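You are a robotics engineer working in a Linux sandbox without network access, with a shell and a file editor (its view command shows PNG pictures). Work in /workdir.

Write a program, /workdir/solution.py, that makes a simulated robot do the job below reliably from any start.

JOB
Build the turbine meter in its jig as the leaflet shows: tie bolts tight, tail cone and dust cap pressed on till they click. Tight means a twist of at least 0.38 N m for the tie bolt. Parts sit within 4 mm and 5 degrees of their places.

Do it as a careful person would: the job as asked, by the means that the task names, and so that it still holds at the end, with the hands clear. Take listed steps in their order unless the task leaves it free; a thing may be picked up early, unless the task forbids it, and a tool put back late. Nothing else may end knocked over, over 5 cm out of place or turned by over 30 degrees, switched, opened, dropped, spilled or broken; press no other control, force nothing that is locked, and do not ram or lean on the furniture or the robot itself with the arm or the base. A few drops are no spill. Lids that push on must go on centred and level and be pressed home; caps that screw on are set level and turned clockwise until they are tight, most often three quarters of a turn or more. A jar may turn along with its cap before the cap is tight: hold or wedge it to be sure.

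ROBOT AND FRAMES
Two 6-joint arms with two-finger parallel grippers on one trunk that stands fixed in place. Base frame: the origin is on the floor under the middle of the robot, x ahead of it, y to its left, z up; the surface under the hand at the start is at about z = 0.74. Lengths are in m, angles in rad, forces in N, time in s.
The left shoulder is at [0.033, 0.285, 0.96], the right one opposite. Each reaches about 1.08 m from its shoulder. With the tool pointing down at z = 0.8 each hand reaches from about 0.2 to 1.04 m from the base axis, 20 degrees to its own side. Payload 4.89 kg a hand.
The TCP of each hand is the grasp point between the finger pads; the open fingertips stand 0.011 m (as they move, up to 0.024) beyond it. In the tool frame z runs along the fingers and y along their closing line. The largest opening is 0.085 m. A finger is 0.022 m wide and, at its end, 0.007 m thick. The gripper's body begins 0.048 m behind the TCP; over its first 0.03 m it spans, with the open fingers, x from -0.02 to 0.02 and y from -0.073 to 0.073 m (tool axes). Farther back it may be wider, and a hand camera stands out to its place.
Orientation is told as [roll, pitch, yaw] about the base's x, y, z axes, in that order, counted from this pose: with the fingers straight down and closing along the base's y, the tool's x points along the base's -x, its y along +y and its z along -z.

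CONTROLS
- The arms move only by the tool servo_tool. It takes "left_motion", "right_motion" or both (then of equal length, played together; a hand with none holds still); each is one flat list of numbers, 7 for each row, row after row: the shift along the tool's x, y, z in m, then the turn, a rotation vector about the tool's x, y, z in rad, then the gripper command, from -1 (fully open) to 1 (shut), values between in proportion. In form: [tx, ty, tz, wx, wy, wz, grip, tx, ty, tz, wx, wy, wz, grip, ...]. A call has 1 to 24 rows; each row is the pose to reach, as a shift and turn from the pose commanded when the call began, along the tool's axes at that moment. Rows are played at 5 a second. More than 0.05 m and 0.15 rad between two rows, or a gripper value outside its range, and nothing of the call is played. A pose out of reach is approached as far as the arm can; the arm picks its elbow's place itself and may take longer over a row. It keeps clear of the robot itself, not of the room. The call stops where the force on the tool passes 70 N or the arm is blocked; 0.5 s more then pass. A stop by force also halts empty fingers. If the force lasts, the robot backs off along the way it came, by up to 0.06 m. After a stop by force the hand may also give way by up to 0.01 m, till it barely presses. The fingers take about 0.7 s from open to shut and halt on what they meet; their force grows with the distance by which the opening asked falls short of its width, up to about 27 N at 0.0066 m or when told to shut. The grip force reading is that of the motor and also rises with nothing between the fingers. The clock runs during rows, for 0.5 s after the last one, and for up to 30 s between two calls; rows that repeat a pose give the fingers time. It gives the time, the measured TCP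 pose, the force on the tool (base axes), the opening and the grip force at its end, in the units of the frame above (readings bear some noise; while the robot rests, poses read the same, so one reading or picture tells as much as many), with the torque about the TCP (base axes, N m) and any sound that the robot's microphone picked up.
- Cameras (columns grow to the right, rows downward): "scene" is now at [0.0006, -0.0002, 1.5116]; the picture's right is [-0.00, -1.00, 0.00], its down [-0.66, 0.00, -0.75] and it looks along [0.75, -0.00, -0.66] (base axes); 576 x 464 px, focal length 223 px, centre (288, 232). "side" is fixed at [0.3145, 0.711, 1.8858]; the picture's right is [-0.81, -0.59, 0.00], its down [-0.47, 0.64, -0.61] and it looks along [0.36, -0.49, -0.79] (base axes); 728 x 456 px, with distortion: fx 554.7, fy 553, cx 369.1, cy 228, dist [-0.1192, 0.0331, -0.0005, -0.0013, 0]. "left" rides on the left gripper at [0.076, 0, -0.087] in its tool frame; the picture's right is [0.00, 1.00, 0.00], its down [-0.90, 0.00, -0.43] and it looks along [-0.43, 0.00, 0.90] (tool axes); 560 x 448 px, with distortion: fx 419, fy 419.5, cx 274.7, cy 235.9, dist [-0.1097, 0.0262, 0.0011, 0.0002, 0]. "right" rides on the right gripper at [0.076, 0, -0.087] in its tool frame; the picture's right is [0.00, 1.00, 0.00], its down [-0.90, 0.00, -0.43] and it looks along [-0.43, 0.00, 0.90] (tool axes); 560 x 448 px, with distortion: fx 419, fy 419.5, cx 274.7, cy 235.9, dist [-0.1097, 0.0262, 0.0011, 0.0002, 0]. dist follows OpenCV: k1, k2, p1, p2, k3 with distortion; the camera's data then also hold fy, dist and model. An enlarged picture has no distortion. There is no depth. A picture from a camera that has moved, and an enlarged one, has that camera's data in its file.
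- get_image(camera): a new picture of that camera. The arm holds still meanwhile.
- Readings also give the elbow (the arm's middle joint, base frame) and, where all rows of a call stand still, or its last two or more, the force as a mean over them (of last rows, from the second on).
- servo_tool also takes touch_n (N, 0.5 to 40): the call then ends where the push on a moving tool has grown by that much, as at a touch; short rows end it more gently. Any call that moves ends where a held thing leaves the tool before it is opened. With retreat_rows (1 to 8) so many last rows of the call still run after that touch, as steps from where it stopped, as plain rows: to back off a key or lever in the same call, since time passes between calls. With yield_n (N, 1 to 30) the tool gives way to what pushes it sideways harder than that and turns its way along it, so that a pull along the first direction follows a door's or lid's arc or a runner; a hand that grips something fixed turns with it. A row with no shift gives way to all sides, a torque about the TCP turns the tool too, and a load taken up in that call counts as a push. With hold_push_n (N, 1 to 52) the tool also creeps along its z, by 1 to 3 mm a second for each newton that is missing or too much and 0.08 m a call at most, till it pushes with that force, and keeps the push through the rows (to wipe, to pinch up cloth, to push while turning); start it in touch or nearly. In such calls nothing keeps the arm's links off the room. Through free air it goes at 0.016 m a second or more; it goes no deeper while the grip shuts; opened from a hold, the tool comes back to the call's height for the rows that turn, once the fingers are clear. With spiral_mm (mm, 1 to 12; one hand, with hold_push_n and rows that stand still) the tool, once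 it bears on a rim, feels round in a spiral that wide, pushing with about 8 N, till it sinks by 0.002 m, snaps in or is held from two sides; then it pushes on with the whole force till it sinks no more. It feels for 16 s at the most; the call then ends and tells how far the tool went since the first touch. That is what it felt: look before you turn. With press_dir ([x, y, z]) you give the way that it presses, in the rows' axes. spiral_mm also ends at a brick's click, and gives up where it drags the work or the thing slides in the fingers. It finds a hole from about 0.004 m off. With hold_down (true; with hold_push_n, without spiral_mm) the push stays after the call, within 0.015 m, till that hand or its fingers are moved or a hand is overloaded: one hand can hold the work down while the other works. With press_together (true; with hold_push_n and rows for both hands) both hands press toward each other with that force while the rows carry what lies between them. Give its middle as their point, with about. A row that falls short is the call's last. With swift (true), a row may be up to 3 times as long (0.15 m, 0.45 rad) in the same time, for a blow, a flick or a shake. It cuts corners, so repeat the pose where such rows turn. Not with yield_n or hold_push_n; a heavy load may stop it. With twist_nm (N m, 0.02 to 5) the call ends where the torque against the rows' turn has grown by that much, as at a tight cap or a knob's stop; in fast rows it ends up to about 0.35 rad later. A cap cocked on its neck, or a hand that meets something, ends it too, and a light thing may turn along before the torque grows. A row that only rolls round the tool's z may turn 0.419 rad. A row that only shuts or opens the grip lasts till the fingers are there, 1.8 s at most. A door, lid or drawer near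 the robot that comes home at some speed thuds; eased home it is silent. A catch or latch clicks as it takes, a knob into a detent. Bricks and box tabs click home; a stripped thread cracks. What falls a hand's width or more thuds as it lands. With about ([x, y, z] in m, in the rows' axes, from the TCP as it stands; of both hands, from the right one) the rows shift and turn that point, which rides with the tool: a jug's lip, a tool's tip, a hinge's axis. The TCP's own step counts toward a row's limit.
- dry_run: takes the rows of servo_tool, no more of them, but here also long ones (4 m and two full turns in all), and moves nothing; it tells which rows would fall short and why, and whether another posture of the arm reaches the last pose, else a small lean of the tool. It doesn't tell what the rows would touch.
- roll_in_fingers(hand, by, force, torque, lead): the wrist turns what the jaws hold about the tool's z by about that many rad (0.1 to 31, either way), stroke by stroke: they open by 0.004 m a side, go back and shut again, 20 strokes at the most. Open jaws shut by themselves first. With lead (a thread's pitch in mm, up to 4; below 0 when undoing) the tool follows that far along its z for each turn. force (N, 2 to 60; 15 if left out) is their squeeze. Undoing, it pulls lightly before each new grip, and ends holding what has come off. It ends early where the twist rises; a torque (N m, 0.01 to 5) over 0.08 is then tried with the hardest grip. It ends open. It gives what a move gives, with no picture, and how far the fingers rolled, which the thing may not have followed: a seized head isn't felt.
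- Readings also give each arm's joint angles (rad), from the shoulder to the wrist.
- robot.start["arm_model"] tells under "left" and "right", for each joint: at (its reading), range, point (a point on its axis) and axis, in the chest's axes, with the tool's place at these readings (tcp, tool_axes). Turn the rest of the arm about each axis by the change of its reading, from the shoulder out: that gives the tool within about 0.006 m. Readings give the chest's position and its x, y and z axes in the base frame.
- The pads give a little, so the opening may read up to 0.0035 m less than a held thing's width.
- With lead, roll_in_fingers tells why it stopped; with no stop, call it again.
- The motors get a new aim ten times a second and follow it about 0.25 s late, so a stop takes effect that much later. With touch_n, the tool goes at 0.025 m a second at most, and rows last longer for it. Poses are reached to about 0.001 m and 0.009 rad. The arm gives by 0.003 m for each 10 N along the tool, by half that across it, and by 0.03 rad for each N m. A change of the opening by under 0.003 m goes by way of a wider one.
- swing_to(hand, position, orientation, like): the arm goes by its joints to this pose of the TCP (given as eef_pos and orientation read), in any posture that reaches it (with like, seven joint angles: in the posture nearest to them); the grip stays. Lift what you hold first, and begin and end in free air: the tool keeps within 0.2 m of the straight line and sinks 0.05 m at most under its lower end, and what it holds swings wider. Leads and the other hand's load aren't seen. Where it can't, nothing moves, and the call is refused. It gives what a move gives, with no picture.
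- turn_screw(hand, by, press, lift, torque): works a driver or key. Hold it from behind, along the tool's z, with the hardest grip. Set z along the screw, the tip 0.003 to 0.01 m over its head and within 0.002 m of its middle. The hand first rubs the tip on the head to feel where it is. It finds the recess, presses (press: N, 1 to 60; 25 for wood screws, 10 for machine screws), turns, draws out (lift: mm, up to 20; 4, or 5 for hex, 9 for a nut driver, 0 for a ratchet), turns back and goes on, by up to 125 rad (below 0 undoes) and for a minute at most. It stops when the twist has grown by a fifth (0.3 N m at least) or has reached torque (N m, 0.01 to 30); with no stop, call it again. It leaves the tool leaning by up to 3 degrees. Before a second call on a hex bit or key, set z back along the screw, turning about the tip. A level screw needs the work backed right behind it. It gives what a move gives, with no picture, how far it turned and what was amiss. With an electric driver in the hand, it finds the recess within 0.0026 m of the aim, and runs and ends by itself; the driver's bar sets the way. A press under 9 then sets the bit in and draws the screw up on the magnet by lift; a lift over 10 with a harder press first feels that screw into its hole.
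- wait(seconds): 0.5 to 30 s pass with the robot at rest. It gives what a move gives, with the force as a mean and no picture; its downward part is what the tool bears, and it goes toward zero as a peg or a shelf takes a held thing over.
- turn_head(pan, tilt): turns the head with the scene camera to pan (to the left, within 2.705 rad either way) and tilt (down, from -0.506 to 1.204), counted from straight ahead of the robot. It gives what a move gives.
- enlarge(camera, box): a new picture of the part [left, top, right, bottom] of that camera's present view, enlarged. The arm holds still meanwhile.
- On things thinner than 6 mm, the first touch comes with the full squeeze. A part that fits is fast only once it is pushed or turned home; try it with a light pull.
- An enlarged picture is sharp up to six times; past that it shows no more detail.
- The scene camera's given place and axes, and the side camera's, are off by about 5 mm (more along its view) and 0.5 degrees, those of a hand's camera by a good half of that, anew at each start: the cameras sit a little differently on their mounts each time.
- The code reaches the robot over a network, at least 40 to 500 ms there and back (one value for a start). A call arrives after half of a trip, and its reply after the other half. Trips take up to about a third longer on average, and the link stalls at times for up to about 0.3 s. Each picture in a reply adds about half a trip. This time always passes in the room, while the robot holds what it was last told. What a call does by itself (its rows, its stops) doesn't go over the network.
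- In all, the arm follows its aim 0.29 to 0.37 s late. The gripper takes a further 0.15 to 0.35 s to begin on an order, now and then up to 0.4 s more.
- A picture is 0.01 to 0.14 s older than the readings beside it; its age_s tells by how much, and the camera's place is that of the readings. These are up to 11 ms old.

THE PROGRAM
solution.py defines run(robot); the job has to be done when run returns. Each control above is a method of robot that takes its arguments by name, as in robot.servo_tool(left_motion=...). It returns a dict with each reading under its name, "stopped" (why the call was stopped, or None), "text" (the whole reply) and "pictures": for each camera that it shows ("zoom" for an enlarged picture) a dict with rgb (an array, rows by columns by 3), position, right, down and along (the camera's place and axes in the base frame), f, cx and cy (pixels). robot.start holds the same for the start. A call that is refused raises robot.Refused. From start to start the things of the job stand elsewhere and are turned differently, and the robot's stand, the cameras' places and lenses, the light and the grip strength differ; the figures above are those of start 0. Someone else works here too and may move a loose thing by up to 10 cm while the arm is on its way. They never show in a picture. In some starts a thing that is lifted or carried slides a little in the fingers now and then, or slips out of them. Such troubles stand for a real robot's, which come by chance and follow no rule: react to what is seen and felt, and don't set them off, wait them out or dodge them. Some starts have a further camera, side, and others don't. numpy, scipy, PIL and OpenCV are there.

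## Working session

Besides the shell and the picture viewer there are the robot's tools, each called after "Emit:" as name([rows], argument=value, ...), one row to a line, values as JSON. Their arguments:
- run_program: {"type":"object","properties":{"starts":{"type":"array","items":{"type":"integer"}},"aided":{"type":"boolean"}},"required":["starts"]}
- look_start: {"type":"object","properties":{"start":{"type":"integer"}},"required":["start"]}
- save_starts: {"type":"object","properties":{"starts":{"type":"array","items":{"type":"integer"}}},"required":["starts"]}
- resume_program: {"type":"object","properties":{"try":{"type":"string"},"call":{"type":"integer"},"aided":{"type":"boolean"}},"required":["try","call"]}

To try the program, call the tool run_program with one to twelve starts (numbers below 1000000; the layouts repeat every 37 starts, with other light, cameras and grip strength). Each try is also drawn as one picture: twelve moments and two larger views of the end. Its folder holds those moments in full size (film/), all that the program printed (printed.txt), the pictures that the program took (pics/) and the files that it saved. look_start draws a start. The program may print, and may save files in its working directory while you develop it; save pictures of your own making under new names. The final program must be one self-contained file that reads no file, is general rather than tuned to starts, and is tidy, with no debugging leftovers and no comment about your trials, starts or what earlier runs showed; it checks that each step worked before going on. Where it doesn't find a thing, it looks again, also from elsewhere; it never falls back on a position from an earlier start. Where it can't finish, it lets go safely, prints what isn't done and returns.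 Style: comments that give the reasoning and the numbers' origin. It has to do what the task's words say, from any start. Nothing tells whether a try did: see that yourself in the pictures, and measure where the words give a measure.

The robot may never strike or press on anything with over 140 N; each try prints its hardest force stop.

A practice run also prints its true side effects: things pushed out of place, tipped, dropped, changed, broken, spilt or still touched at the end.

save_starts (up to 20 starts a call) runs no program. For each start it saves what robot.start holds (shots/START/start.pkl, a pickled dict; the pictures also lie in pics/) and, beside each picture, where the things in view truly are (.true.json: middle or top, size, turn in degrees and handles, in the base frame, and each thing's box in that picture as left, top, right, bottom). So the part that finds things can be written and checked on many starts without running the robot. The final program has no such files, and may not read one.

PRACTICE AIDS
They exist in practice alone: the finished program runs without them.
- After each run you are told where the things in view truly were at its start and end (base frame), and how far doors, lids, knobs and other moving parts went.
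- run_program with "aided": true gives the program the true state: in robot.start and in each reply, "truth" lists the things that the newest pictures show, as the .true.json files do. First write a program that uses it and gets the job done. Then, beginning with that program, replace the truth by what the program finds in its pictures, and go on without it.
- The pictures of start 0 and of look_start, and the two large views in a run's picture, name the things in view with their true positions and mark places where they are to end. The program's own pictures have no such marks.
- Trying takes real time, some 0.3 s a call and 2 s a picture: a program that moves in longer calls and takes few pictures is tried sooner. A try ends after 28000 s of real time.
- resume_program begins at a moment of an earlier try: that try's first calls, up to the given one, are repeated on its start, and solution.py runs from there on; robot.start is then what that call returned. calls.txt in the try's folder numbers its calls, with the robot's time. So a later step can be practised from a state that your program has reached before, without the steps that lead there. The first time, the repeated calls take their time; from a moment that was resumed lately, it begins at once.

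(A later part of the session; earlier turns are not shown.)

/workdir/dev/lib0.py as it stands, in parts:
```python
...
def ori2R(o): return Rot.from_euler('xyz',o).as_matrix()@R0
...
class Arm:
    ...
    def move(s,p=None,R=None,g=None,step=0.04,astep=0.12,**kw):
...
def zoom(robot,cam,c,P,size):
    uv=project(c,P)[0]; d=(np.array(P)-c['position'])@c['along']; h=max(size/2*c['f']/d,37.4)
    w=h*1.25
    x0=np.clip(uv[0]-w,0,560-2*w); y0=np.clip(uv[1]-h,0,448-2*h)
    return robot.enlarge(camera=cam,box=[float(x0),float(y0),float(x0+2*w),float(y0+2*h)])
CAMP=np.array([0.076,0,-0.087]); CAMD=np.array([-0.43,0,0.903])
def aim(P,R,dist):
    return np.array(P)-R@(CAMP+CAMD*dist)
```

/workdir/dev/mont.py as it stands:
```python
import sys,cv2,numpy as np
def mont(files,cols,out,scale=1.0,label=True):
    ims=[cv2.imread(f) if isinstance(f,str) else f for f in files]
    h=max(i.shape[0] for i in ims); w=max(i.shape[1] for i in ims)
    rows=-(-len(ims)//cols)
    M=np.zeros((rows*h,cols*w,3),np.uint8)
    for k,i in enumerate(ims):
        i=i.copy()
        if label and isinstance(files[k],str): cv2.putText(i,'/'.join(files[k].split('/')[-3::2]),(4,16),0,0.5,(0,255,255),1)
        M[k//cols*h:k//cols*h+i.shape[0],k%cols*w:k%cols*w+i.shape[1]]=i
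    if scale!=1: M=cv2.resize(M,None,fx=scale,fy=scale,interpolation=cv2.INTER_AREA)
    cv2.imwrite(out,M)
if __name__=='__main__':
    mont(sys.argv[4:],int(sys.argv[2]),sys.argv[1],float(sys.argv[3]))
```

View /tmp/m0.png

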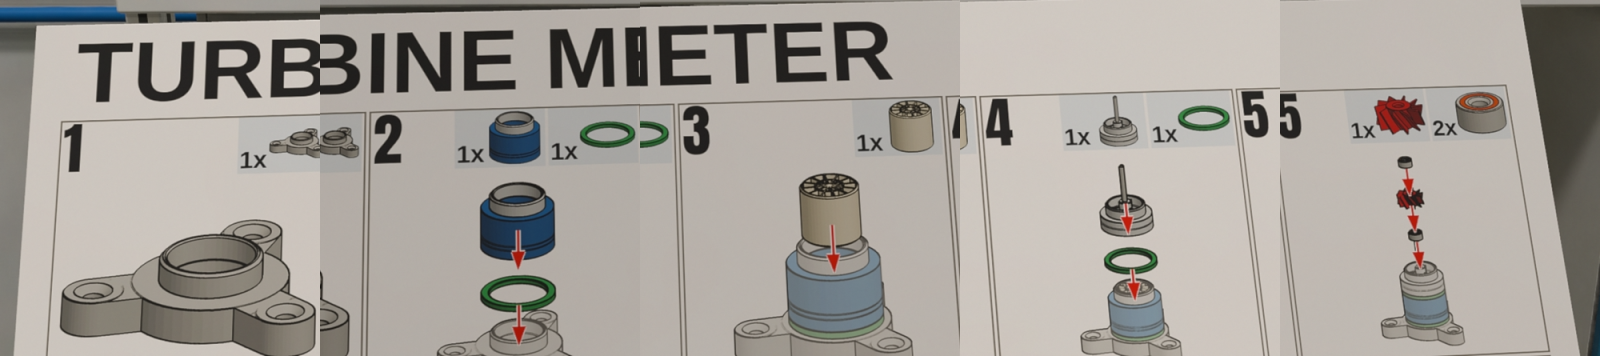

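View /tmp/m1.png

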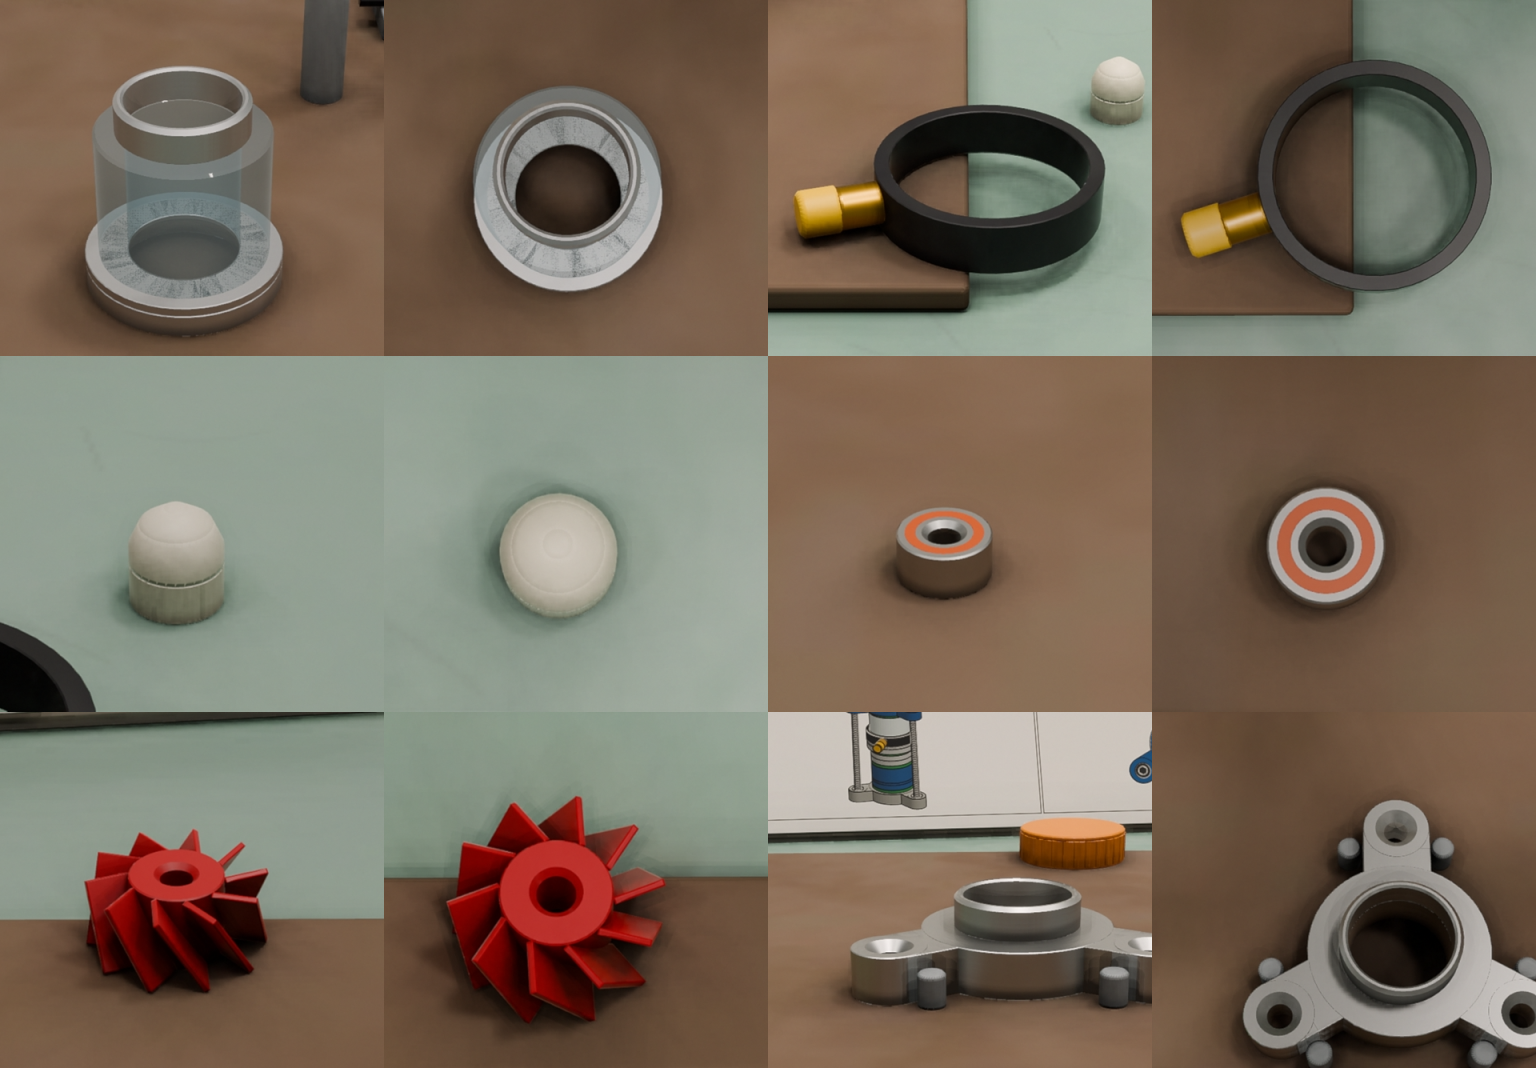

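View /tmp/m2.png

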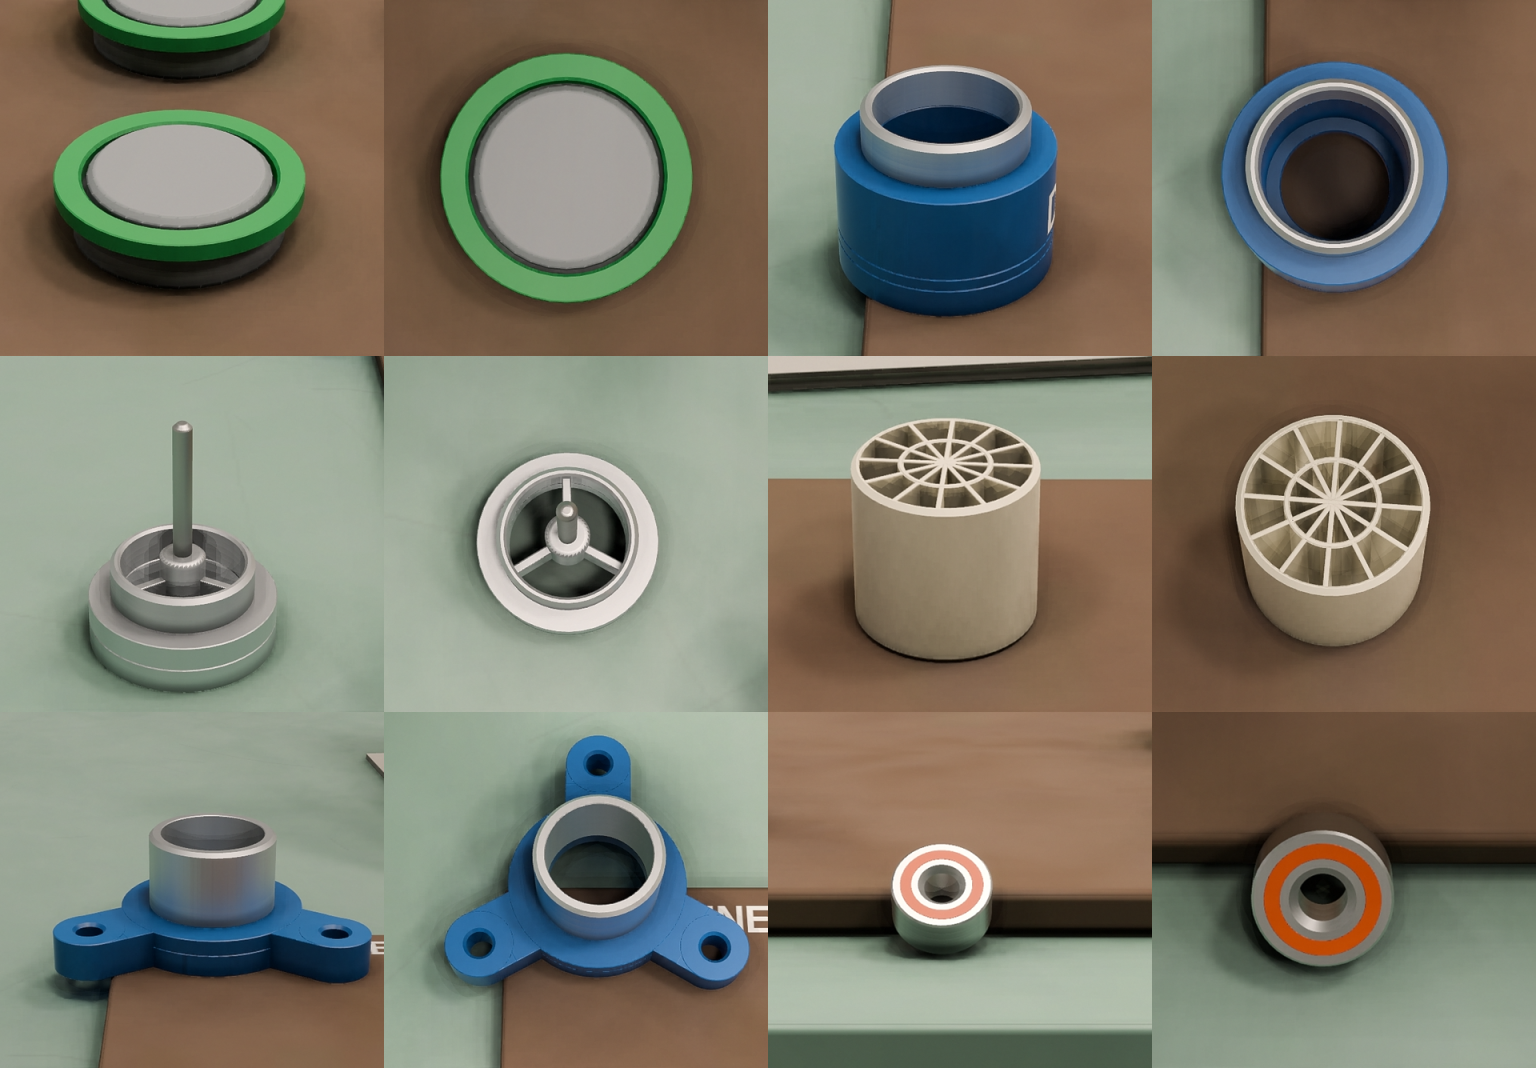

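```bash
cd /workdir && python3 - <<'E'
import sys,glob,cv2,pickle,numpy as np
sys.path.insert(0,'dev')
from mont import mont
ims=[]
for s in range(12):
    d=pickle.load(open(f'shots/{s}/start.pkl','rb'))
    print(s,d['left_eef_pos'],d['left_orientation'],d['right_eef_pos'],d['right_orientation'],d['head pan, tilt'],d['chest position'],d['chest axes'][0],d['pictures']['scene']['f'],d['pictures']['right']['f'],d['pictures']['scene']['rgb'].shape,d['pictures']['right']['rgb'].shape, list(d['pictures']))
    ims.append(cv2.imread(f'shots/{s}/pics/000_side.png'))
mont(ims,4,'/tmp/m.png',0.6)
E
```

```text
0 [0.5278, 0.1891, 1.0455] [0.0, 0.0, 0.0] [0.6542, -0.2448, 1.0681] [0.0, 0.0, 0.0] [-0.003, 0.726] [0.0, 0.0, 0.96] [1.0, 0.0, 0.0] 223.4 419.0 (464, 576, 3) (448, 560, 3) ['scene', 'right', 'left', 'side']
1 [0.5741, 0.2779, 1.0295] [0.0, 0.0, 0.0] [0.3988, -0.5929, 0.9985] [0.0, 0.0, 0.0] [-0.038, 0.724] [0.0, -0.0001, 0.96] [1.0, 0.0, 0.0] 239.0 419.0 (464, 576, 3) (448, 560, 3) ['scene', 'right', 'left', 'side']
2 [0.5431, 0.138, 1.0864] [0.0, 0.0, 0.0] [0.5532, -0.3033, 1.0505] [0.0, 0.0, 0.0] [-0.11, 0.724] [0.0001, 0.0001, 0.9598] [1.0, 0.0, 0.0] 282.7 419.0 (464, 576, 3) (448, 560, 3) ['scene', 'right', 'left', 'side']
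3 [0.5586, -0.0449, 1.0597] [0.0, 0.0, 0.0] [0.2083, -0.9119, 1.0267] [0.0, 0.0, 0.0] [-0.7, 0.688] [0.0, -0.0, 0.96] [1.0, 0.0004, 0.0] 271.4 419.0 (464, 576, 3) (448, 560, 3) ['scene', 'right', 'left', 'side']
4 [0.5105, 0.3167, 1.0247] [0.0, 0.0, 0.0] [0.5549, -0.2157, 0.992] [0.0, 0.0, 0.0] [0.126, 0.764] [0.0002, -0.0, 0.9599] [1.0, 0.0, 0.0] 225.7 419.0 (464, 576, 3) (448, 560, 3) ['scene', 'right', 'left', 'side']
5 [0.6767, 0.3619, 1.0453] [0.0, 0.0, 0.0] [0.6001, -0.2159, 1.0153] [0.0, 0.0, 0.0] [-0.033, 0.749] [-0.0001, 0.0001, 0.96] [1.0, 0.0, 0.0] 242.1 419.0 (464, 576, 3) (448, 560, 3) ['scene', 'right', 'left', 'side']
6 [0.5511, 0.2496, 1.0478] [0.0, 0.0, 0.0] [0.5463, -0.1247, 1.0664] [0.0, 0.0, 0.0] [-0.113, 0.644] [0.0, 0.0, 0.96] [1.0, 0.0, 0.0] 282.1 419.0 (464, 576, 3) (448, 560, 3) ['scene', 'right', 'left', 'side']
7 [0.6919, 0.2243, 0.9898] [0.0, 0.0, 0.0] [0.6247, -0.2229, 1.0122] [0.0, 0.0, 0.0] [-0.066, 0.763] [0.0001, 0.0, 0.9598] [1.0, 0.0, 0.0] 216.6 419.0 (464, 576, 3) (448, 560, 3) ['scene', 'right', 'left', 'side']
8 [0.6179, 0.4862, 1.0367] [0.0, 0.0, 0.0] [0.548, -0.1175, 1.0667] [0.001, 0.0, 0.0] [0.014, 0.649] [-0.0001, -0.0001, 0.96] [1.0, 0.0, 0.0] 285.7 419.0 (464, 576, 3) (448, 560, 3) ['scene', 'right', 'left', 'side']
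9 [0.6212, 0.3743, 1.0879] [0.0, 0.0, 0.0] [0.6241, -0.2075, 1.0925] [0.0, 0.0, 0.0] [0.068, 0.747] [-0.0, -0.0001, 0.96] [1.0, 0.0, 0.0] 220.0 419.0 (464, 576, 3) (448, 560, 3) ['scene', 'right', 'left', 'side']
10 [0.664, 0.2779, 1.0545] [0.0, 0.0, 0.0] [0.6107, -0.2313, 1.0669] [0.0, 0.0, 0.0] [-0.133, 0.757] [-0.0001, -0.0001, 0.9599] [1.0, 0.0, 0.0] 238.3 419.0 (464, 576, 3) (448, 560, 3) ['scene', 'right', 'left', 'side']
11 [0.6204, 0.2603, 1.0925] [0.0, 0.0, 0.0] [0.5342, -0.1697, 1.0769] [0.0, 0.0, 0.0] [-0.14, 0.745] [0.0001, -0.0001, 0.96] [1.0, 0.0, 0.0] 228.9 419.0 (464, 576, 3) (448, 560, 3) ['scene', 'right', 'left', 'side']
```

View /tmp/m.png

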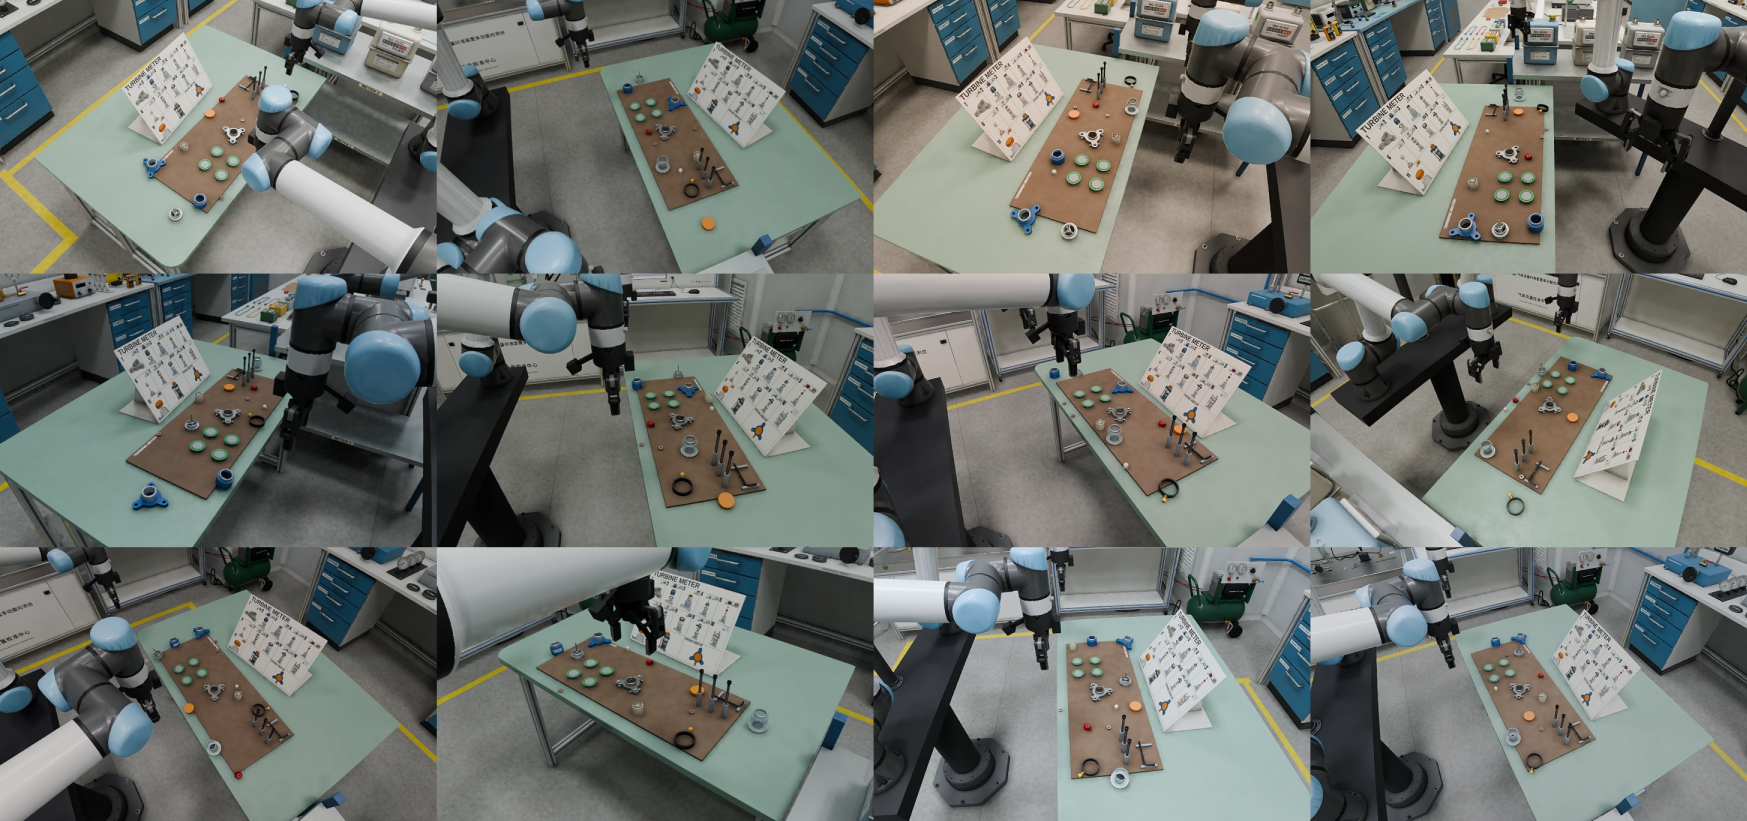

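```bash
cd /workdir && cat dev/lib0.py > solution.py; cat >> solution.py <<'E'
import pickle,time
def run(robot):
    a=Arm(robot,'right'); b=Arm(robot,'left'); log=[]
    def shot(arm,P,size,ori,dist,tag):
        R=ori2R(ori); r=arm.move(aim(P,R,dist),R)
        r=robot.wait(seconds=0.5)
        p=np.array(r[arm.side+'_eef_pos']); Rm=ori2R(r[arm.side+'_orientation'])
        c=dict(position=p+Rm@CAMP,right=Rm@[0,1,0],down=Rm@[-0.903,0,-0.43],along=Rm@CAMD,f=419.,cx=274.7,cy=235.9,dist=[-0.1097, 0.0262, 0.0011, 0.0002, 0])
        z=zoom(robot,arm.side,c,P,size)['pictures']['zoom']
        print(tag,arm.side,np.round(p-arm.p,4),np.round(Rot.from_matrix(Rm@arm.R.T).as_rotvec(),4),r['stopped'])
        log.append(dict(tag=tag,side=arm.side,pic=z,p=p,R=Rm,cmd=(arm.p,arm.R),q=r[arm.side+'_joint angles']))
    G=(0.746,0.114,0.76); J=(0.80,-0.025,0.765)
    for arm in (b,a):
        for ori,d in [((0,0,0),0.3),((0,0.35,0),0.28),((0,-0.4,0),0.3),((0,0,1.2),0.28),((0,0,-1.2),0.28),((0,0.2,0.6),0.24),((0,-0.2,-0.6),0.24),((0,0.2,2.2 if arm is b else -2.2),0.26)]:
            if arm is a and abs(ori[2])>2: continue
            shot(arm,G,0.16,ori,d,'gaskets')
        for ori,d in [((0,0,0),0.24),((0,0.3,0.8),0.24),((0,-0.4,-0.5),0.28)]:
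            shot(arm,J,0.11,ori,d,'jig')
        if arm is b:
            for n,P,s in [('spool',(0.7,0.297,0.768),0.08),('carrier',(0.743,0.388,0.772),0.09),('straightener',(0.909,0.137,0.763),0.06),('flange',(0.947,0.293,0.766),0.11),('gasket',(0.705,0.155,0.759),0.07)]:
                for ori,d in [((0,0.25,0),0.24),((0,-0.3,0.5),0.25),((0,-0.6,-0.3),0.3)]: shot(arm,P,s,ori,d,n)
            b.move([0.5,0.35,1.05],ori2R([0,0,0]))
    for n,P,s in [('housing',(0.725,-0.229,0.778),0.1),('collar',(0.687,-0.4,0.755),0.1),('cone',(0.753,-0.45,0.749),0.04),('bearing',(0.798,-0.136,0.752),0.03),('rotor',(0.946,-0.182,0.755),0.05),('cap',(0.935,-0.085,0.755),0.08)]:
        a.move(a.p*[1,1,0]+[0,0,1.0])
        for ori,d in [((0,0.2,0),0.27),((0,-0.3,0.5),0.28),((0,-0.55,-0.1),0.33)]: shot(a,P,s,ori,d,n)
    a.move(a.p*[1,1,0]+[0,0,1.0])
    for ori,d in [((0,0.2,0),0.33),((0,-0.3,0.5),0.35),((0,-0.55,-0.3),0.38),((0,0.1,1.5),0.33)]: shot(a,(0.86,-0.325,0.81),0.19,ori,d,'bolts')
    pickle.dump(log,open('calib0.pkl','wb'))
E
```

```text
(no output)
```

Emit:
run_program(starts=[0], aided=true)

```text
start 0: the program ran to its end; ended at 247 s after 182 calls; force stops 0; side effects: none; picture: runs/006_start0/film.png
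truly, at the start (base frame, m): green gasket middle [0.705, 0.155, 0.759], turned -90.0 degrees; green gasket middle [0.705, 0.073, 0.759], turned -90.0 degrees; green gasket middle [0.787, 0.155, 0.759], turned -90.0 degrees; green gasket middle [0.787, 0.073, 0.759], turned -90.0 degrees; inlet spool middle [0.7, 0.297, 0.768], turned 18.0 degrees; flow straightener middle [0.909, 0.137, 0.763], turned 146.0 degrees; shaft carrier middle [0.743, 0.388, 0.772], turned -89.0 degrees; ball bearing middle [0.649, 0.23, 0.748], turned -86.0 degrees; ball bearing middle [0.798, -0.136, 0.752], turned 86.0 degrees; rotor middle [0.946, -0.182, 0.755], turned -176.0 degrees; clear housing middle [0.725, -0.229, 0.778], turned -117.0 degrees; pick-up collar middle [0.687, -0.4, 0.755], turned -162.0 degrees; outlet flange middle [0.947, 0.293, 0.766], turned 29.0 degrees; tail cone middle [0.753, -0.45, 0.749], turned -80.0 degrees; tie bolt middle [0.835, -0.28, 0.817], turned -90.0 degrees; tie bolt middle [0.835, -0.325, 0.817], turned -90.0 degrees
truly, at the end (base frame, m): green gasket middle [0.705, 0.155, 0.759], turned -90.0 degrees; green gasket middle [0.705, 0.073, 0.759], turned -90.0 degrees; green gasket middle [0.787, 0.155, 0.759], turned -90.0 degrees; green gasket middle [0.787, 0.073, 0.759], turned -90.0 degrees; inlet spool middle [0.7, 0.297, 0.768], turned 18.0 degrees; flow straightener middle [0.909, 0.137, 0.763], turned 146.0 degrees; shaft carrier middle [0.743, 0.388, 0.772], turned -89.0 degrees; ball bearing middle [0.649, 0.23, 0.748], turned -86.0 degrees; ball bearing middle [0.798, -0.136, 0.752], turned 86.0 degrees; rotor middle [0.946, -0.182, 0.755], turned -176.0 degrees; clear housing middle [0.725, -0.229, 0.778], turned -117.0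 degrees; pick-up collar middle [0.687, -0.4, 0.755], turned -162.0 degrees; outlet flange middle [0.947, 0.293, 0.766], turned 29.0 degrees; tail cone middle [0.753, -0.45, 0.749], turned -80.0 degrees; tie bolt middle [0.835, -0.28, 0.817], turned -90.0 degrees; tie bolt middle [0.835, -0.325, 0.817], turned -90.0 degrees
-0.0332] None
flange left [-0.0269  0.0281 -0.0154] [-0.0169 -0.103  -0.0332] None
gasket left [-0.033   0.0308 -0.0227] [-0.0118 -0.1048 -0.036 ] None
gasket left [-0.0328  0.0335 -0.029 ] [-0.0186 -0.1079 -0.0302] None
gasket left [-0.0294  0.035  -0.0387] [-0.0149 -0.1047 -0.0304] None
gaskets right [ 0.001  -0.0014  0.0009] [0. 0. 0.] None
gaskets right [-0.032  -0.0005  0.0052] [ 0.    -0.161  0.   ] None
gaskets right [-0.0268  0.0003 -0.016 ] [-0.0009 -0.159  -0.0005] None
gaskets right [-0.0312  0.0002  0.001 ] [ 0.0024 -0.1596 -0.0024] None
gaskets right [-0.0303 -0.0001  0.0004] [-0.0021 -0.1574  0.0033] None
gaskets right [-0.0253 -0.0004  0.0042] [-0.0051 -0.1576 -0.0024] None
gaskets right [-0.0235 -0.0002 -0.003 ] [ 0.003  -0.1607  0.0037] None
jig right [-0.0262 -0.0006  0.0079] [-0.0018 -0.159   0.0018] None
jig right [-0.0277 -0.0001  0.0138] [-0.0017 -0.1587  0.0014] None
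jig right [-0.0259 -0.0006 -0.0026] [ 1.000e-04 -1.565e-01  1.400e-03] None
housing right [-0.0324  0.0005 -0.0012] [-0.0023 -0.164  -0.0038] None
housing right [-0.0279 -0.0008 -0.0124] [ 0.0014 -0.1577  0.0013] None
housing right [-0.0286 -0.0003 -0.0256] [ 0.0027 -0.1562 -0.0009] None
collar right [-0.0281 -0.0011 -0.0064] [ 0.0021 -0.16    0.0018] None
collar right [-0.0236 -0.0003 -0.0183] [-0.0024 -0.1552 -0.0012] None
collar right [-0.0234 -0.0005 -0.0322] [-0.0011 -0.1558 -0.0008] None
cone right [-0.0278  0.0009  0.0034] [ 0.    -0.162  0.   ] None
cone right [-0.0235  0.0001 -0.0082] [-0.0002 -0.1586  0.0006] None
cone right [-0.0225  0.0001 -0.0217] [-0.0003 -0.1629  0.0004] None
bearing right [-0.0286  0.0014  0.0111] [-0.0021 -0.156  -0.0018] None
bearing right [-0.0243  0.0006 -0.0011] [ 0.0005 -0.1604 -0.0025] None
bearing right [-0.0248  0.0002 -0.0142] [ 0.0022 -0.1631  0.0022] None
rotor right [-0.0314  0.0011  0.034 ] [-0.0023 -0.16   -0.0038] None
rotor right [-0.0276  0.      0.0233] [-0.003  -0.1578 -0.002 ] None
rotor right [-0.0272 -0.0004  0.0087] [ 0.0041 -0.1603  0.0033] None
cap right [-0.0392 -0.0033  0.0338] [-0.0022 -0.197  -0.0018] None
cap right [-0.0347 -0.0035  0.0203] [ 0.0036 -0.1944 -0.0057] None
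cap right [-0.033  -0.0031  0.0045] [ 0.001  -0.1933 -0.005 ] None
bolts right [-0.0614 -0.0036  0.0142] [-0.0007 -0.195  -0.007 ] None
bolts right [-0.0551 -0.0032 -0.0041] [ 0.0023 -0.194  -0.0061] None
bolts right [-0.0481 -0.0029 -0.0183] [-0.0017 -0.1977 -0.0045] None
bolts right [-0.0608 -0.0041  0.0183] [ 0.004  -0.1982 -0.0021] None
```

```bash
cd /workdir; ls runs/006_start0; cat runs/006_start0/printed.txt | head -30; ls -la . runs/006_start0/*.pkl
```

```text
calib0.pkl
calls.txt
film
film.png
pics
printed.txt
solution.py
gaskets left [-0.0005 -0.0003  0.0005] [0. 0. 0.] None
gaskets left [-0.0002 -0.0002 -0.0007] [ 0.0038  0.001  -0.0014] None
gaskets left [-0.0004  0.0001 -0.    ] [ 0.     0.002 -0.002] None
gaskets left [-0.0003 -0.0001 -0.0002] [0.0011 0.0028 0.001 ] None
gaskets left [0.0001 0.     0.0006] [0.0047 0.0018 0.001 ] None
gaskets left [ 0.0002  0.0002 -0.0005] [-0.0022 -0.0003 -0.0016] None
gaskets left [0.0003 0.0001 0.0005] [-0.0017 -0.0025 -0.    ] None
gaskets left [-0.0004  0.0003 -0.0003] [0.0008 0.0006 0.001 ] None
jig left [ 0.0007 -0.0001  0.0007] [-0.003  0.002 -0.002] None
jig left [ 0.0001 -0.0002 -0.0004] [-0.0042  0.0014  0.0016] None
jig left [-0.0002  0.      0.0003] [-0.     0.     0.002] None
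spool left [ 0.0009 -0.0002 -0.0024] [ 0.0029 -0.002  -0.0007] None
spool left [-0.0002 -0.0005 -0.0002] [ 0.0002  0.0035 -0.0014] None
spool left [-0.     -0.0008 -0.0015] [-0.0034  0.      0.0027] None
carrier left [0.0009 0.0002 0.0004] [-0.0029  0.001   0.0027] None
carrier left [-0.0009  0.0005  0.0006] [ 0.001  -0.0018 -0.001 ] None
carrier left [ 0.0002 -0.      0.0006] [ 0.     0.    -0.002] None
straightener left [-0.0293  0.0285  0.0006] [-0.0148 -0.0818 -0.0251] None
straightener left [-0.0299  0.0299 -0.004 ] [-0.0124 -0.0784 -0.0226] None
straightener left [-0.0277  0.0315 -0.0117] [-0.0109 -0.0817 -0.0256] None
flange left [-0.031   0.0239  0.0008] [-0.0135 -0.1068 -0.0306] None
flange left [-0.031   0.0259 -0.0054] [-0.0139 -0.1052 -0.0332] None
flange left [-0.0269  0.0281 -0.0154] [-0.0169 -0.103  -0.0332] None
gasket left [-0.033   0.0308 -0.0227] [-0.0118 -0.1048 -0.036 ] None
gasket left [-0.0328  0.0335 -0.029 ] [-0.0186 -0.1079 -0.0302] None
gasket left [-0.0294  0.035  -0.0387] [-0.0149 -0.1047 -0.0304] None
gaskets right [ 0.001  -0.0014  0.0009] [0. 0. 0.] None
gaskets right [-0.032  -0.0005  0.0052] [ 0.    -0.161  0.   ] None
gaskets right [-0.0268  0.0003 -0.016 ] [-0.0009 -0.159  -0.0005] None
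gaskets right [-0.0312  0.0002  0.001 ] [ 0.0024 -0.1596 -0.0024] None
-rw-r--r-- 1 agent agent 43405764 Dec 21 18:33 runs/006_start0/calib0.pkl

.:
total 36
drwxr-xr-x  7 agent agent 4096 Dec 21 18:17 .
drwxr-xr-x 22 root  root  4096 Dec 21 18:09 ..
drwxr-xr-x  2 agent agent 4096 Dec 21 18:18 dev
drwxr-xr-x  2 agent agent 4096 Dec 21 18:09 pics
drwxr-xr-x  7 agent agent 4096 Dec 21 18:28 runs
drwxr-xr-x 14 agent agent 4096 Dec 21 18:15 shots
-rw-r--r--  1 agent agent 4202 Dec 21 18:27 solution.py
drwxr-xr-x  3 agent agent 4096 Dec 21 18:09 start0
```

```bash
cd /workdir && cat > dev/v0.py <<'E'
import numpy as np, cv2, pickle
from scipy.spatial.transform import Rotation as Rot
from scipy.optimize import least_squares
R0=np.diag([-1.,1.,-1.])
def rv(v): return Rot.from_rotvec(v).as_matrix()
class View:
    def __init__(s,pic,fix=None):
        s.pic=pic; s.rgb=pic['rgb']; s.img=cv2.GaussianBlur(s.rgb.astype(np.float32),(0,0),0.7)
        A=np.array([pic['right'],pic['down'],pic['along']]).T
        u,_,vt=np.linalg.svd(A); s.A0=u@vt; s.p0=np.array(pic['position']); s.f0=pic['f']; s.c=np.array([pic['cx'],pic['cy']])-0.5
        s.set(np.zeros(7) if fix is None else fix)
    def set(s,fix):
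        s.p=s.p0+s.A0@fix[:3]; s.A=s.A0@rv(fix[3:6]); s.f=s.f0*(1+(fix[6] if len(fix)>6 else 0))
    def proj(s,P):
        q=(np.asarray(P)-s.p)@s.A
        return s.f*q[...,:2]/q[...,2:]+s.c
    def ray(s,uv):
        uv=np.asarray(uv,float); d=np.concatenate([(uv-s.c)/s.f,np.ones(uv.shape[:-1]+(1,))],-1)@s.A.T
        return d
    def plane(s,uv,z):
        d=s.ray(uv); return s.p+d*((z-s.p[2])/d[...,2:])
    def edges(s,uv,n,L,sig=None,thr=4):
        t=np.arange(-L-1,L+1.01,0.5); tang=n[:,::-1]*[1,-1]
        acc=0
        for o in(-1,0,1):
            q=(uv+o*tang)[:,None]+t[None,:,None]*n[:,None]
            acc=acc+cv2.remap(s.img,q[...,0].astype(np.float32),q[...,1].astype(np.float32),cv2.INTER_LINEAR,borderMode=cv2.BORDER_REPLICATE)
        g=np.linalg.norm(acc[:,2:]-acc[:,:-2],axis=-1)/3; t=t[1:-1]
        pk=(g[:,1:-1]>=g[:,:-2])&(g[:,1:-1]>g[:,2:])&(g[:,1:-1]>thr)
        sc=np.sqrt(g[:,1:-1])*pk*np.exp(-t[1:-1]**2/(2*(sig or L/1.5)**2))
        k=sc.argmax(1)+1; i=np.arange(len(k))
        a,b,c=g[i,k-1],g[i,k],g[i,k+1]
        d=t[k]+0.25*(a-c)/np.minimum(a-2*b+c,-1e-6)
        h,w=s.img.shape[:2]
        ok=(sc.max(1)>0)&(uv[:,0]>3)&(uv[:,0]<w-4)&(uv[:,1]>3)&(uv[:,1]<h-4)
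        return d,ok,b
def circle(c,r,n=90,R=np.eye(3)):
    a=np.arange(n)*2*np.pi/n
    e=np.stack([np.cos(a),np.sin(a),0*a],-1); t=np.stack([-np.sin(a),np.cos(a),0*a],-1)
    return c+r*e@R.T, t@R.T
def normals(v,P,T):
    uv=v.proj(P); d=v.proj(P+1e-4*T)-uv; d/=np.linalg.norm(d,axis=1,keepdims=True)+1e-12
    return uv,d[:,::-1]*[1,-1]
def draw(v,P,img=None,col=(255,0,0),k=1):
    if img is None: img=cv2.resize(v.rgb[...,::-1],None,fx=k,fy=k,interpolation=cv2.INTER_CUBIC)
    for u in (v.proj(P)+0.5)*k-0.5:
        if 0<=u[0]<img.shape[1]-1 and 0<=u[1]<img.shape[0]-1: img[int(round(u[1])),int(round(u[0]))]=col
    return img
E
cat > dev/cal1.py <<'E'
import sys; sys.path.insert(0,'dev')
from v0 import *; from mont import mont
log=pickle.load(open('runs/006_start0/calib0.pkl','rb'))
G=np.array([[0.705,0.073],[0.705,0.155],[0.787,0.073],[0.787,0.155]])
fixes={}
for side in('left','right'):
    L=[l for l in log if l['side']==side and l['tag']=='gaskets']
    V=[View(l['pic']) for l in L]
    for l,v in zip(L,V):
        print(np.round(l['R'].T@(v.p0-l['p']),4), np.round(Rot.from_matrix(l['R'].T@v.A0).as_rotvec(),4),v.f0,v.c)
    # coarse: green blobs
    obs=[]
    for v in V:
        r=v.rgb.astype(int); m=((r[...,1]-r[...,0]>25)&(r[...,1]-r[...,2]>25)).astype(np.uint8)
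        n,lab,st,ce=cv2.connectedComponentsWithStats(m)
        for j,g in enumerate(G):
            u=v.proj([*g,0.76])
            for k in range(1,n):
                x,y,w,h,a=st[k]; c=np.array([x+w/2,y+h/2])
                if a>1000 and np.linalg.norm(c-u)<30 and x>0 and y>0 and x+w<559 and y+h<440: obs.append((v,j,c))
    def res(x):
        for v in V: v.set(x[:6])
        return np.concatenate([v.proj([*G[j],0.76])-c for v,j,c in obs])
    x=least_squares(res,np.zeros(6),loss='soft_l1',x_scale=1e-3).x; print(len(obs),x,np.abs(res(x)).mean())
    x=np.r_[x,0,G.ravel(),0.761,0.025,0.0195]
    def pts(x):
        out=[circle(np.r_[x[7+2*j:9+2*j],x[15]],r,60) for j in range(4) for r in x[16:18]]
        return np.concatenate([o[0] for o in out]),np.concatenate([o[1] for o in out])
    for Lw in(4,3,2,1.5,1.5):
        M=[]
        for v in V:
            v.set(x[:7]); uv,n=normals(v,*pts(x)); d,ok,_=v.edges(uv,n,Lw); M.append((uv+d[:,None]*n,n,ok))
        def res(x):
            P=pts(x)[0]; out=[]
            for v,(q,n,ok) in zip(V,M):
                v.set(x[:7]); out.append(((v.proj(P)-q)*n).sum(1)[ok])
            return np.concatenate(out+[[x[6]*1e6]])
        s=least_squares(res,x,loss='cauchy',f_scale=0.3,x_scale=1e-3,diff_step=None); x=s.x
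        print(Lw,np.round(x*1000,2),np.median(np.abs(s.fun)))
    fixes[side]=x[:7]
    # per view residual shift
    for v,(q,n,ok) in zip(V,M):
        v.set(x[:7]); r=((v.proj(pts(x)[0])-q)*n).sum(1); o=ok&(abs(r)<1.2)
        print('shift mm',np.round(np.linalg.lstsq(n[o],r[o],rcond=None)[0]*0.28/v.f*1000,3),o.mean())
    mont([draw(v,pts(x)[0]) for v in V[:4]],2,f'/tmp/{side}.png')
pickle.dump(fixes,open('dev/fix0.pkl','wb'))
E
python3 dev/cal1.py
```

```text
[ 0.0751 -0.0001 -0.0867] [-0.3491 -0.3483  1.5415] 821.5 [278.7 221.7]
[ 0.0754 -0.0001 -0.0871] [-0.3489 -0.3496  1.5416] 760.9 [280.7 221.5]
[ 0.0753 -0.0001 -0.0867] [-0.3486 -0.3481  1.5413] 820.6 [279.2 220.6]
[ 0.0762 -0.0011 -0.0868] [-0.3502 -0.349   1.5417] 762.0 [281.7 221.6]
[ 0.0756  0.0008 -0.0864] [-0.3487 -0.3488  1.5415] 764.6 [279.8 220.7]
[ 0.0755 -0.0011 -0.0867] [-0.3505 -0.3479  1.5415] 646.9 [278.8 222.6]
[ 0.0755  0.0005 -0.0866] [-0.3474 -0.3481  1.5418] 648.8 [280.2 224.8]
[ 0.0773 -0.0004 -0.0867] [-0.349  -0.3498  1.5409] 704.1 [279.9 224. ]
30 [-0.0007048   0.00113144 -0.00335195 -0.00086072 -0.00629559 -0.00219098] 1.3153854791481498
4 [-6.4000e-01 -4.2000e-01 -2.7200e+00 -4.1200e+00 -6.5700e+00  1.8700e+00
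  0.0000e+00  7.0575e+02  7.2910e+01  7.0604e+02  1.5479e+02  7.8762e+02
  7.2680e+01  7.8791e+02  1.5455e+02  7.6075e+02  2.4870e+01  1.9690e+01] 0.3243486537268546
3 [-5.4000e-01 -5.9000e-01 -2.9400e+00 -4.5300e+00 -6.8900e+00  1.9300e+00
  0.0000e+00  7.0574e+02  7.2840e+01  7.0603e+02  1.5482e+02  7.8769e+02
  7.2620e+01  7.8798e+02  1.5457e+02  7.6068e+02  2.4900e+01  1.9790e+01] 0.26532327740618417
2 [-5.1000e-01 -7.1000e-01 -3.3200e+00 -4.8900e+00 -6.9700e+00  2.0700e+00
 -0.0000e+00  7.0568e+02  7.2800e+01  7.0597e+02  1.5490e+02  7.8775e+02
  7.2550e+01  7.8805e+02  1.5463e+02  7.6071e+02  2.4940e+01  1.9890e+01] 0.25176403977040795
1.5 [-4.8000e-01 -7.9000e-01 -3.2800e+00 -5.1500e+00 -7.0800e+00  2.3700e+00
 -0.0000e+00  7.0568e+02  7.2830e+01  7.0599e+02  1.5492e+02  7.8775e+02
  7.2540e+01  7.8805e+02  1.5463e+02  7.6074e+02  2.4930e+01  1.9910e+01] 0.24440175208904807
1.5 [-4.5000e-01 -8.0000e-01 -3.3600e+00 -5.1800e+00 -7.2000e+00  2.3400e+00
 -0.0000e+00  7.0567e+02  7.2820e+01  7.0598e+02  1.5493e+02  7.8776e+02
  7.2530e+01  7.8807e+02  1.5464e+02  7.6074e+02  2.4940e+01  1.9930e+01] 0.24494666658542816
shift mm [-0.029 -0.044] 0.9458333333333333
shift mm [0.033 0.031] 0.9541666666666667
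shift mm [-0.021 -0.025] 0.9541666666666667
shift mm [ 0.023 -0.028] 0.9458333333333333
shift mm [0.091 0.021] 0.9770833333333333
shift mm [ 0.099 -0.031] 0.9208333333333333
shift mm [-0.024  0.094] 0.9166666666666666
shift mm [-0.151  0.069] 0.9229166666666667
[ 0.0763 -0.0004 -0.0863] [-0.3489 -0.3482  1.5415] 820.2 [275.5 226.1]
[ 0.0761 -0.0003 -0.0865] [-0.3488 -0.3483  1.5412] 779.9 [278.1 214.1]
[ 0.0763 -0.0007 -0.0862] [-0.3487 -0.3471  1.5415] 838.2 [279.9 227.1]
[ 0.0765 -0.0003 -0.0862] [-0.3485 -0.3484  1.5402] 779.6 [290.6 227.8]
[ 0.0759 -0.     -0.0861] [-0.3495 -0.3482  1.5404] 778.2 [269.7 226.8]
[ 0.0766 -0.0006 -0.0862] [-0.35   -0.3489  1.5419] 668.8 [282.4 217.4]
[ 0.0759 -0.0004 -0.0863] [-0.3481 -0.348   1.5407] 667.2 [274.5 225.6]
27 [-0.0028101   0.004143   -0.00252488  0.00017307 -0.00071648  0.00351993] 0.8412161664918372
4 [ -2.57   1.93  -3.06  -3.56  -1.66   5.54  -0.   705.06  72.61 705.26
 154.83 787.29  72.43 787.53 154.68 760.22  25.02  19.67] 0.4574276619309728
3 [-2.9100e+00  1.2500e+00 -4.3200e+00 -5.4700e+00 -5.5000e-01  5.9200e+00
  0.0000e+00  7.0487e+02  7.2440e+01  7.0507e+02  1.5500e+02  7.8751e+02
  7.2260e+01  7.8777e+02  1.5487e+02  7.6013e+02  2.5130e+01  1.9900e+01] 0.3184425321682388
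2 [-2.9100e+00  1.1700e+00 -4.0300e+00 -5.7300e+00 -5.3000e-01  5.9900e+00
  0.0000e+00  7.0490e+02  7.2490e+01  7.0511e+02  1.5496e+02  7.8746e+02
  7.2310e+01  7.8771e+02  1.5483e+02  7.6018e+02  2.5110e+01  1.9900e+01] 0.32495211174166505
1.5 [-2.9300e+00  1.2300e+00 -3.9600e+00 -5.6100e+00 -4.8000e-01  5.7100e+00
  0.0000e+00  7.0493e+02  7.2490e+01  7.0512e+02  1.5493e+02  7.8746e+02
  7.2330e+01  7.8768e+02  1.5482e+02  7.6021e+02  2.5100e+01  1.9900e+01] 0.3233484124574017
1.5 [-2.9400e+00  1.2200e+00 -3.9700e+00 -5.6300e+00 -4.3000e-01  5.6900e+00
  0.0000e+00  7.0493e+02  7.2490e+01  7.0512e+02  1.5493e+02  7.8746e+02
  7.2330e+01  7.8768e+02  1.5482e+02  7.6022e+02  2.5100e+01  1.9900e+01] 0.32107508670163865
shift mm [0.068 0.049] 0.9958333333333333
shift mm [-0.142 -0.079] 0.9958333333333333
shift mm [0.063 0.069] 0.9625
shift mm [-0.056 -0.135] 0.9875
shift mm [-0.021  0.046] 1.0
shift mm [0.185 0.266] 0.81875
shift mm [ 0.002 -0.102] 0.99375
```

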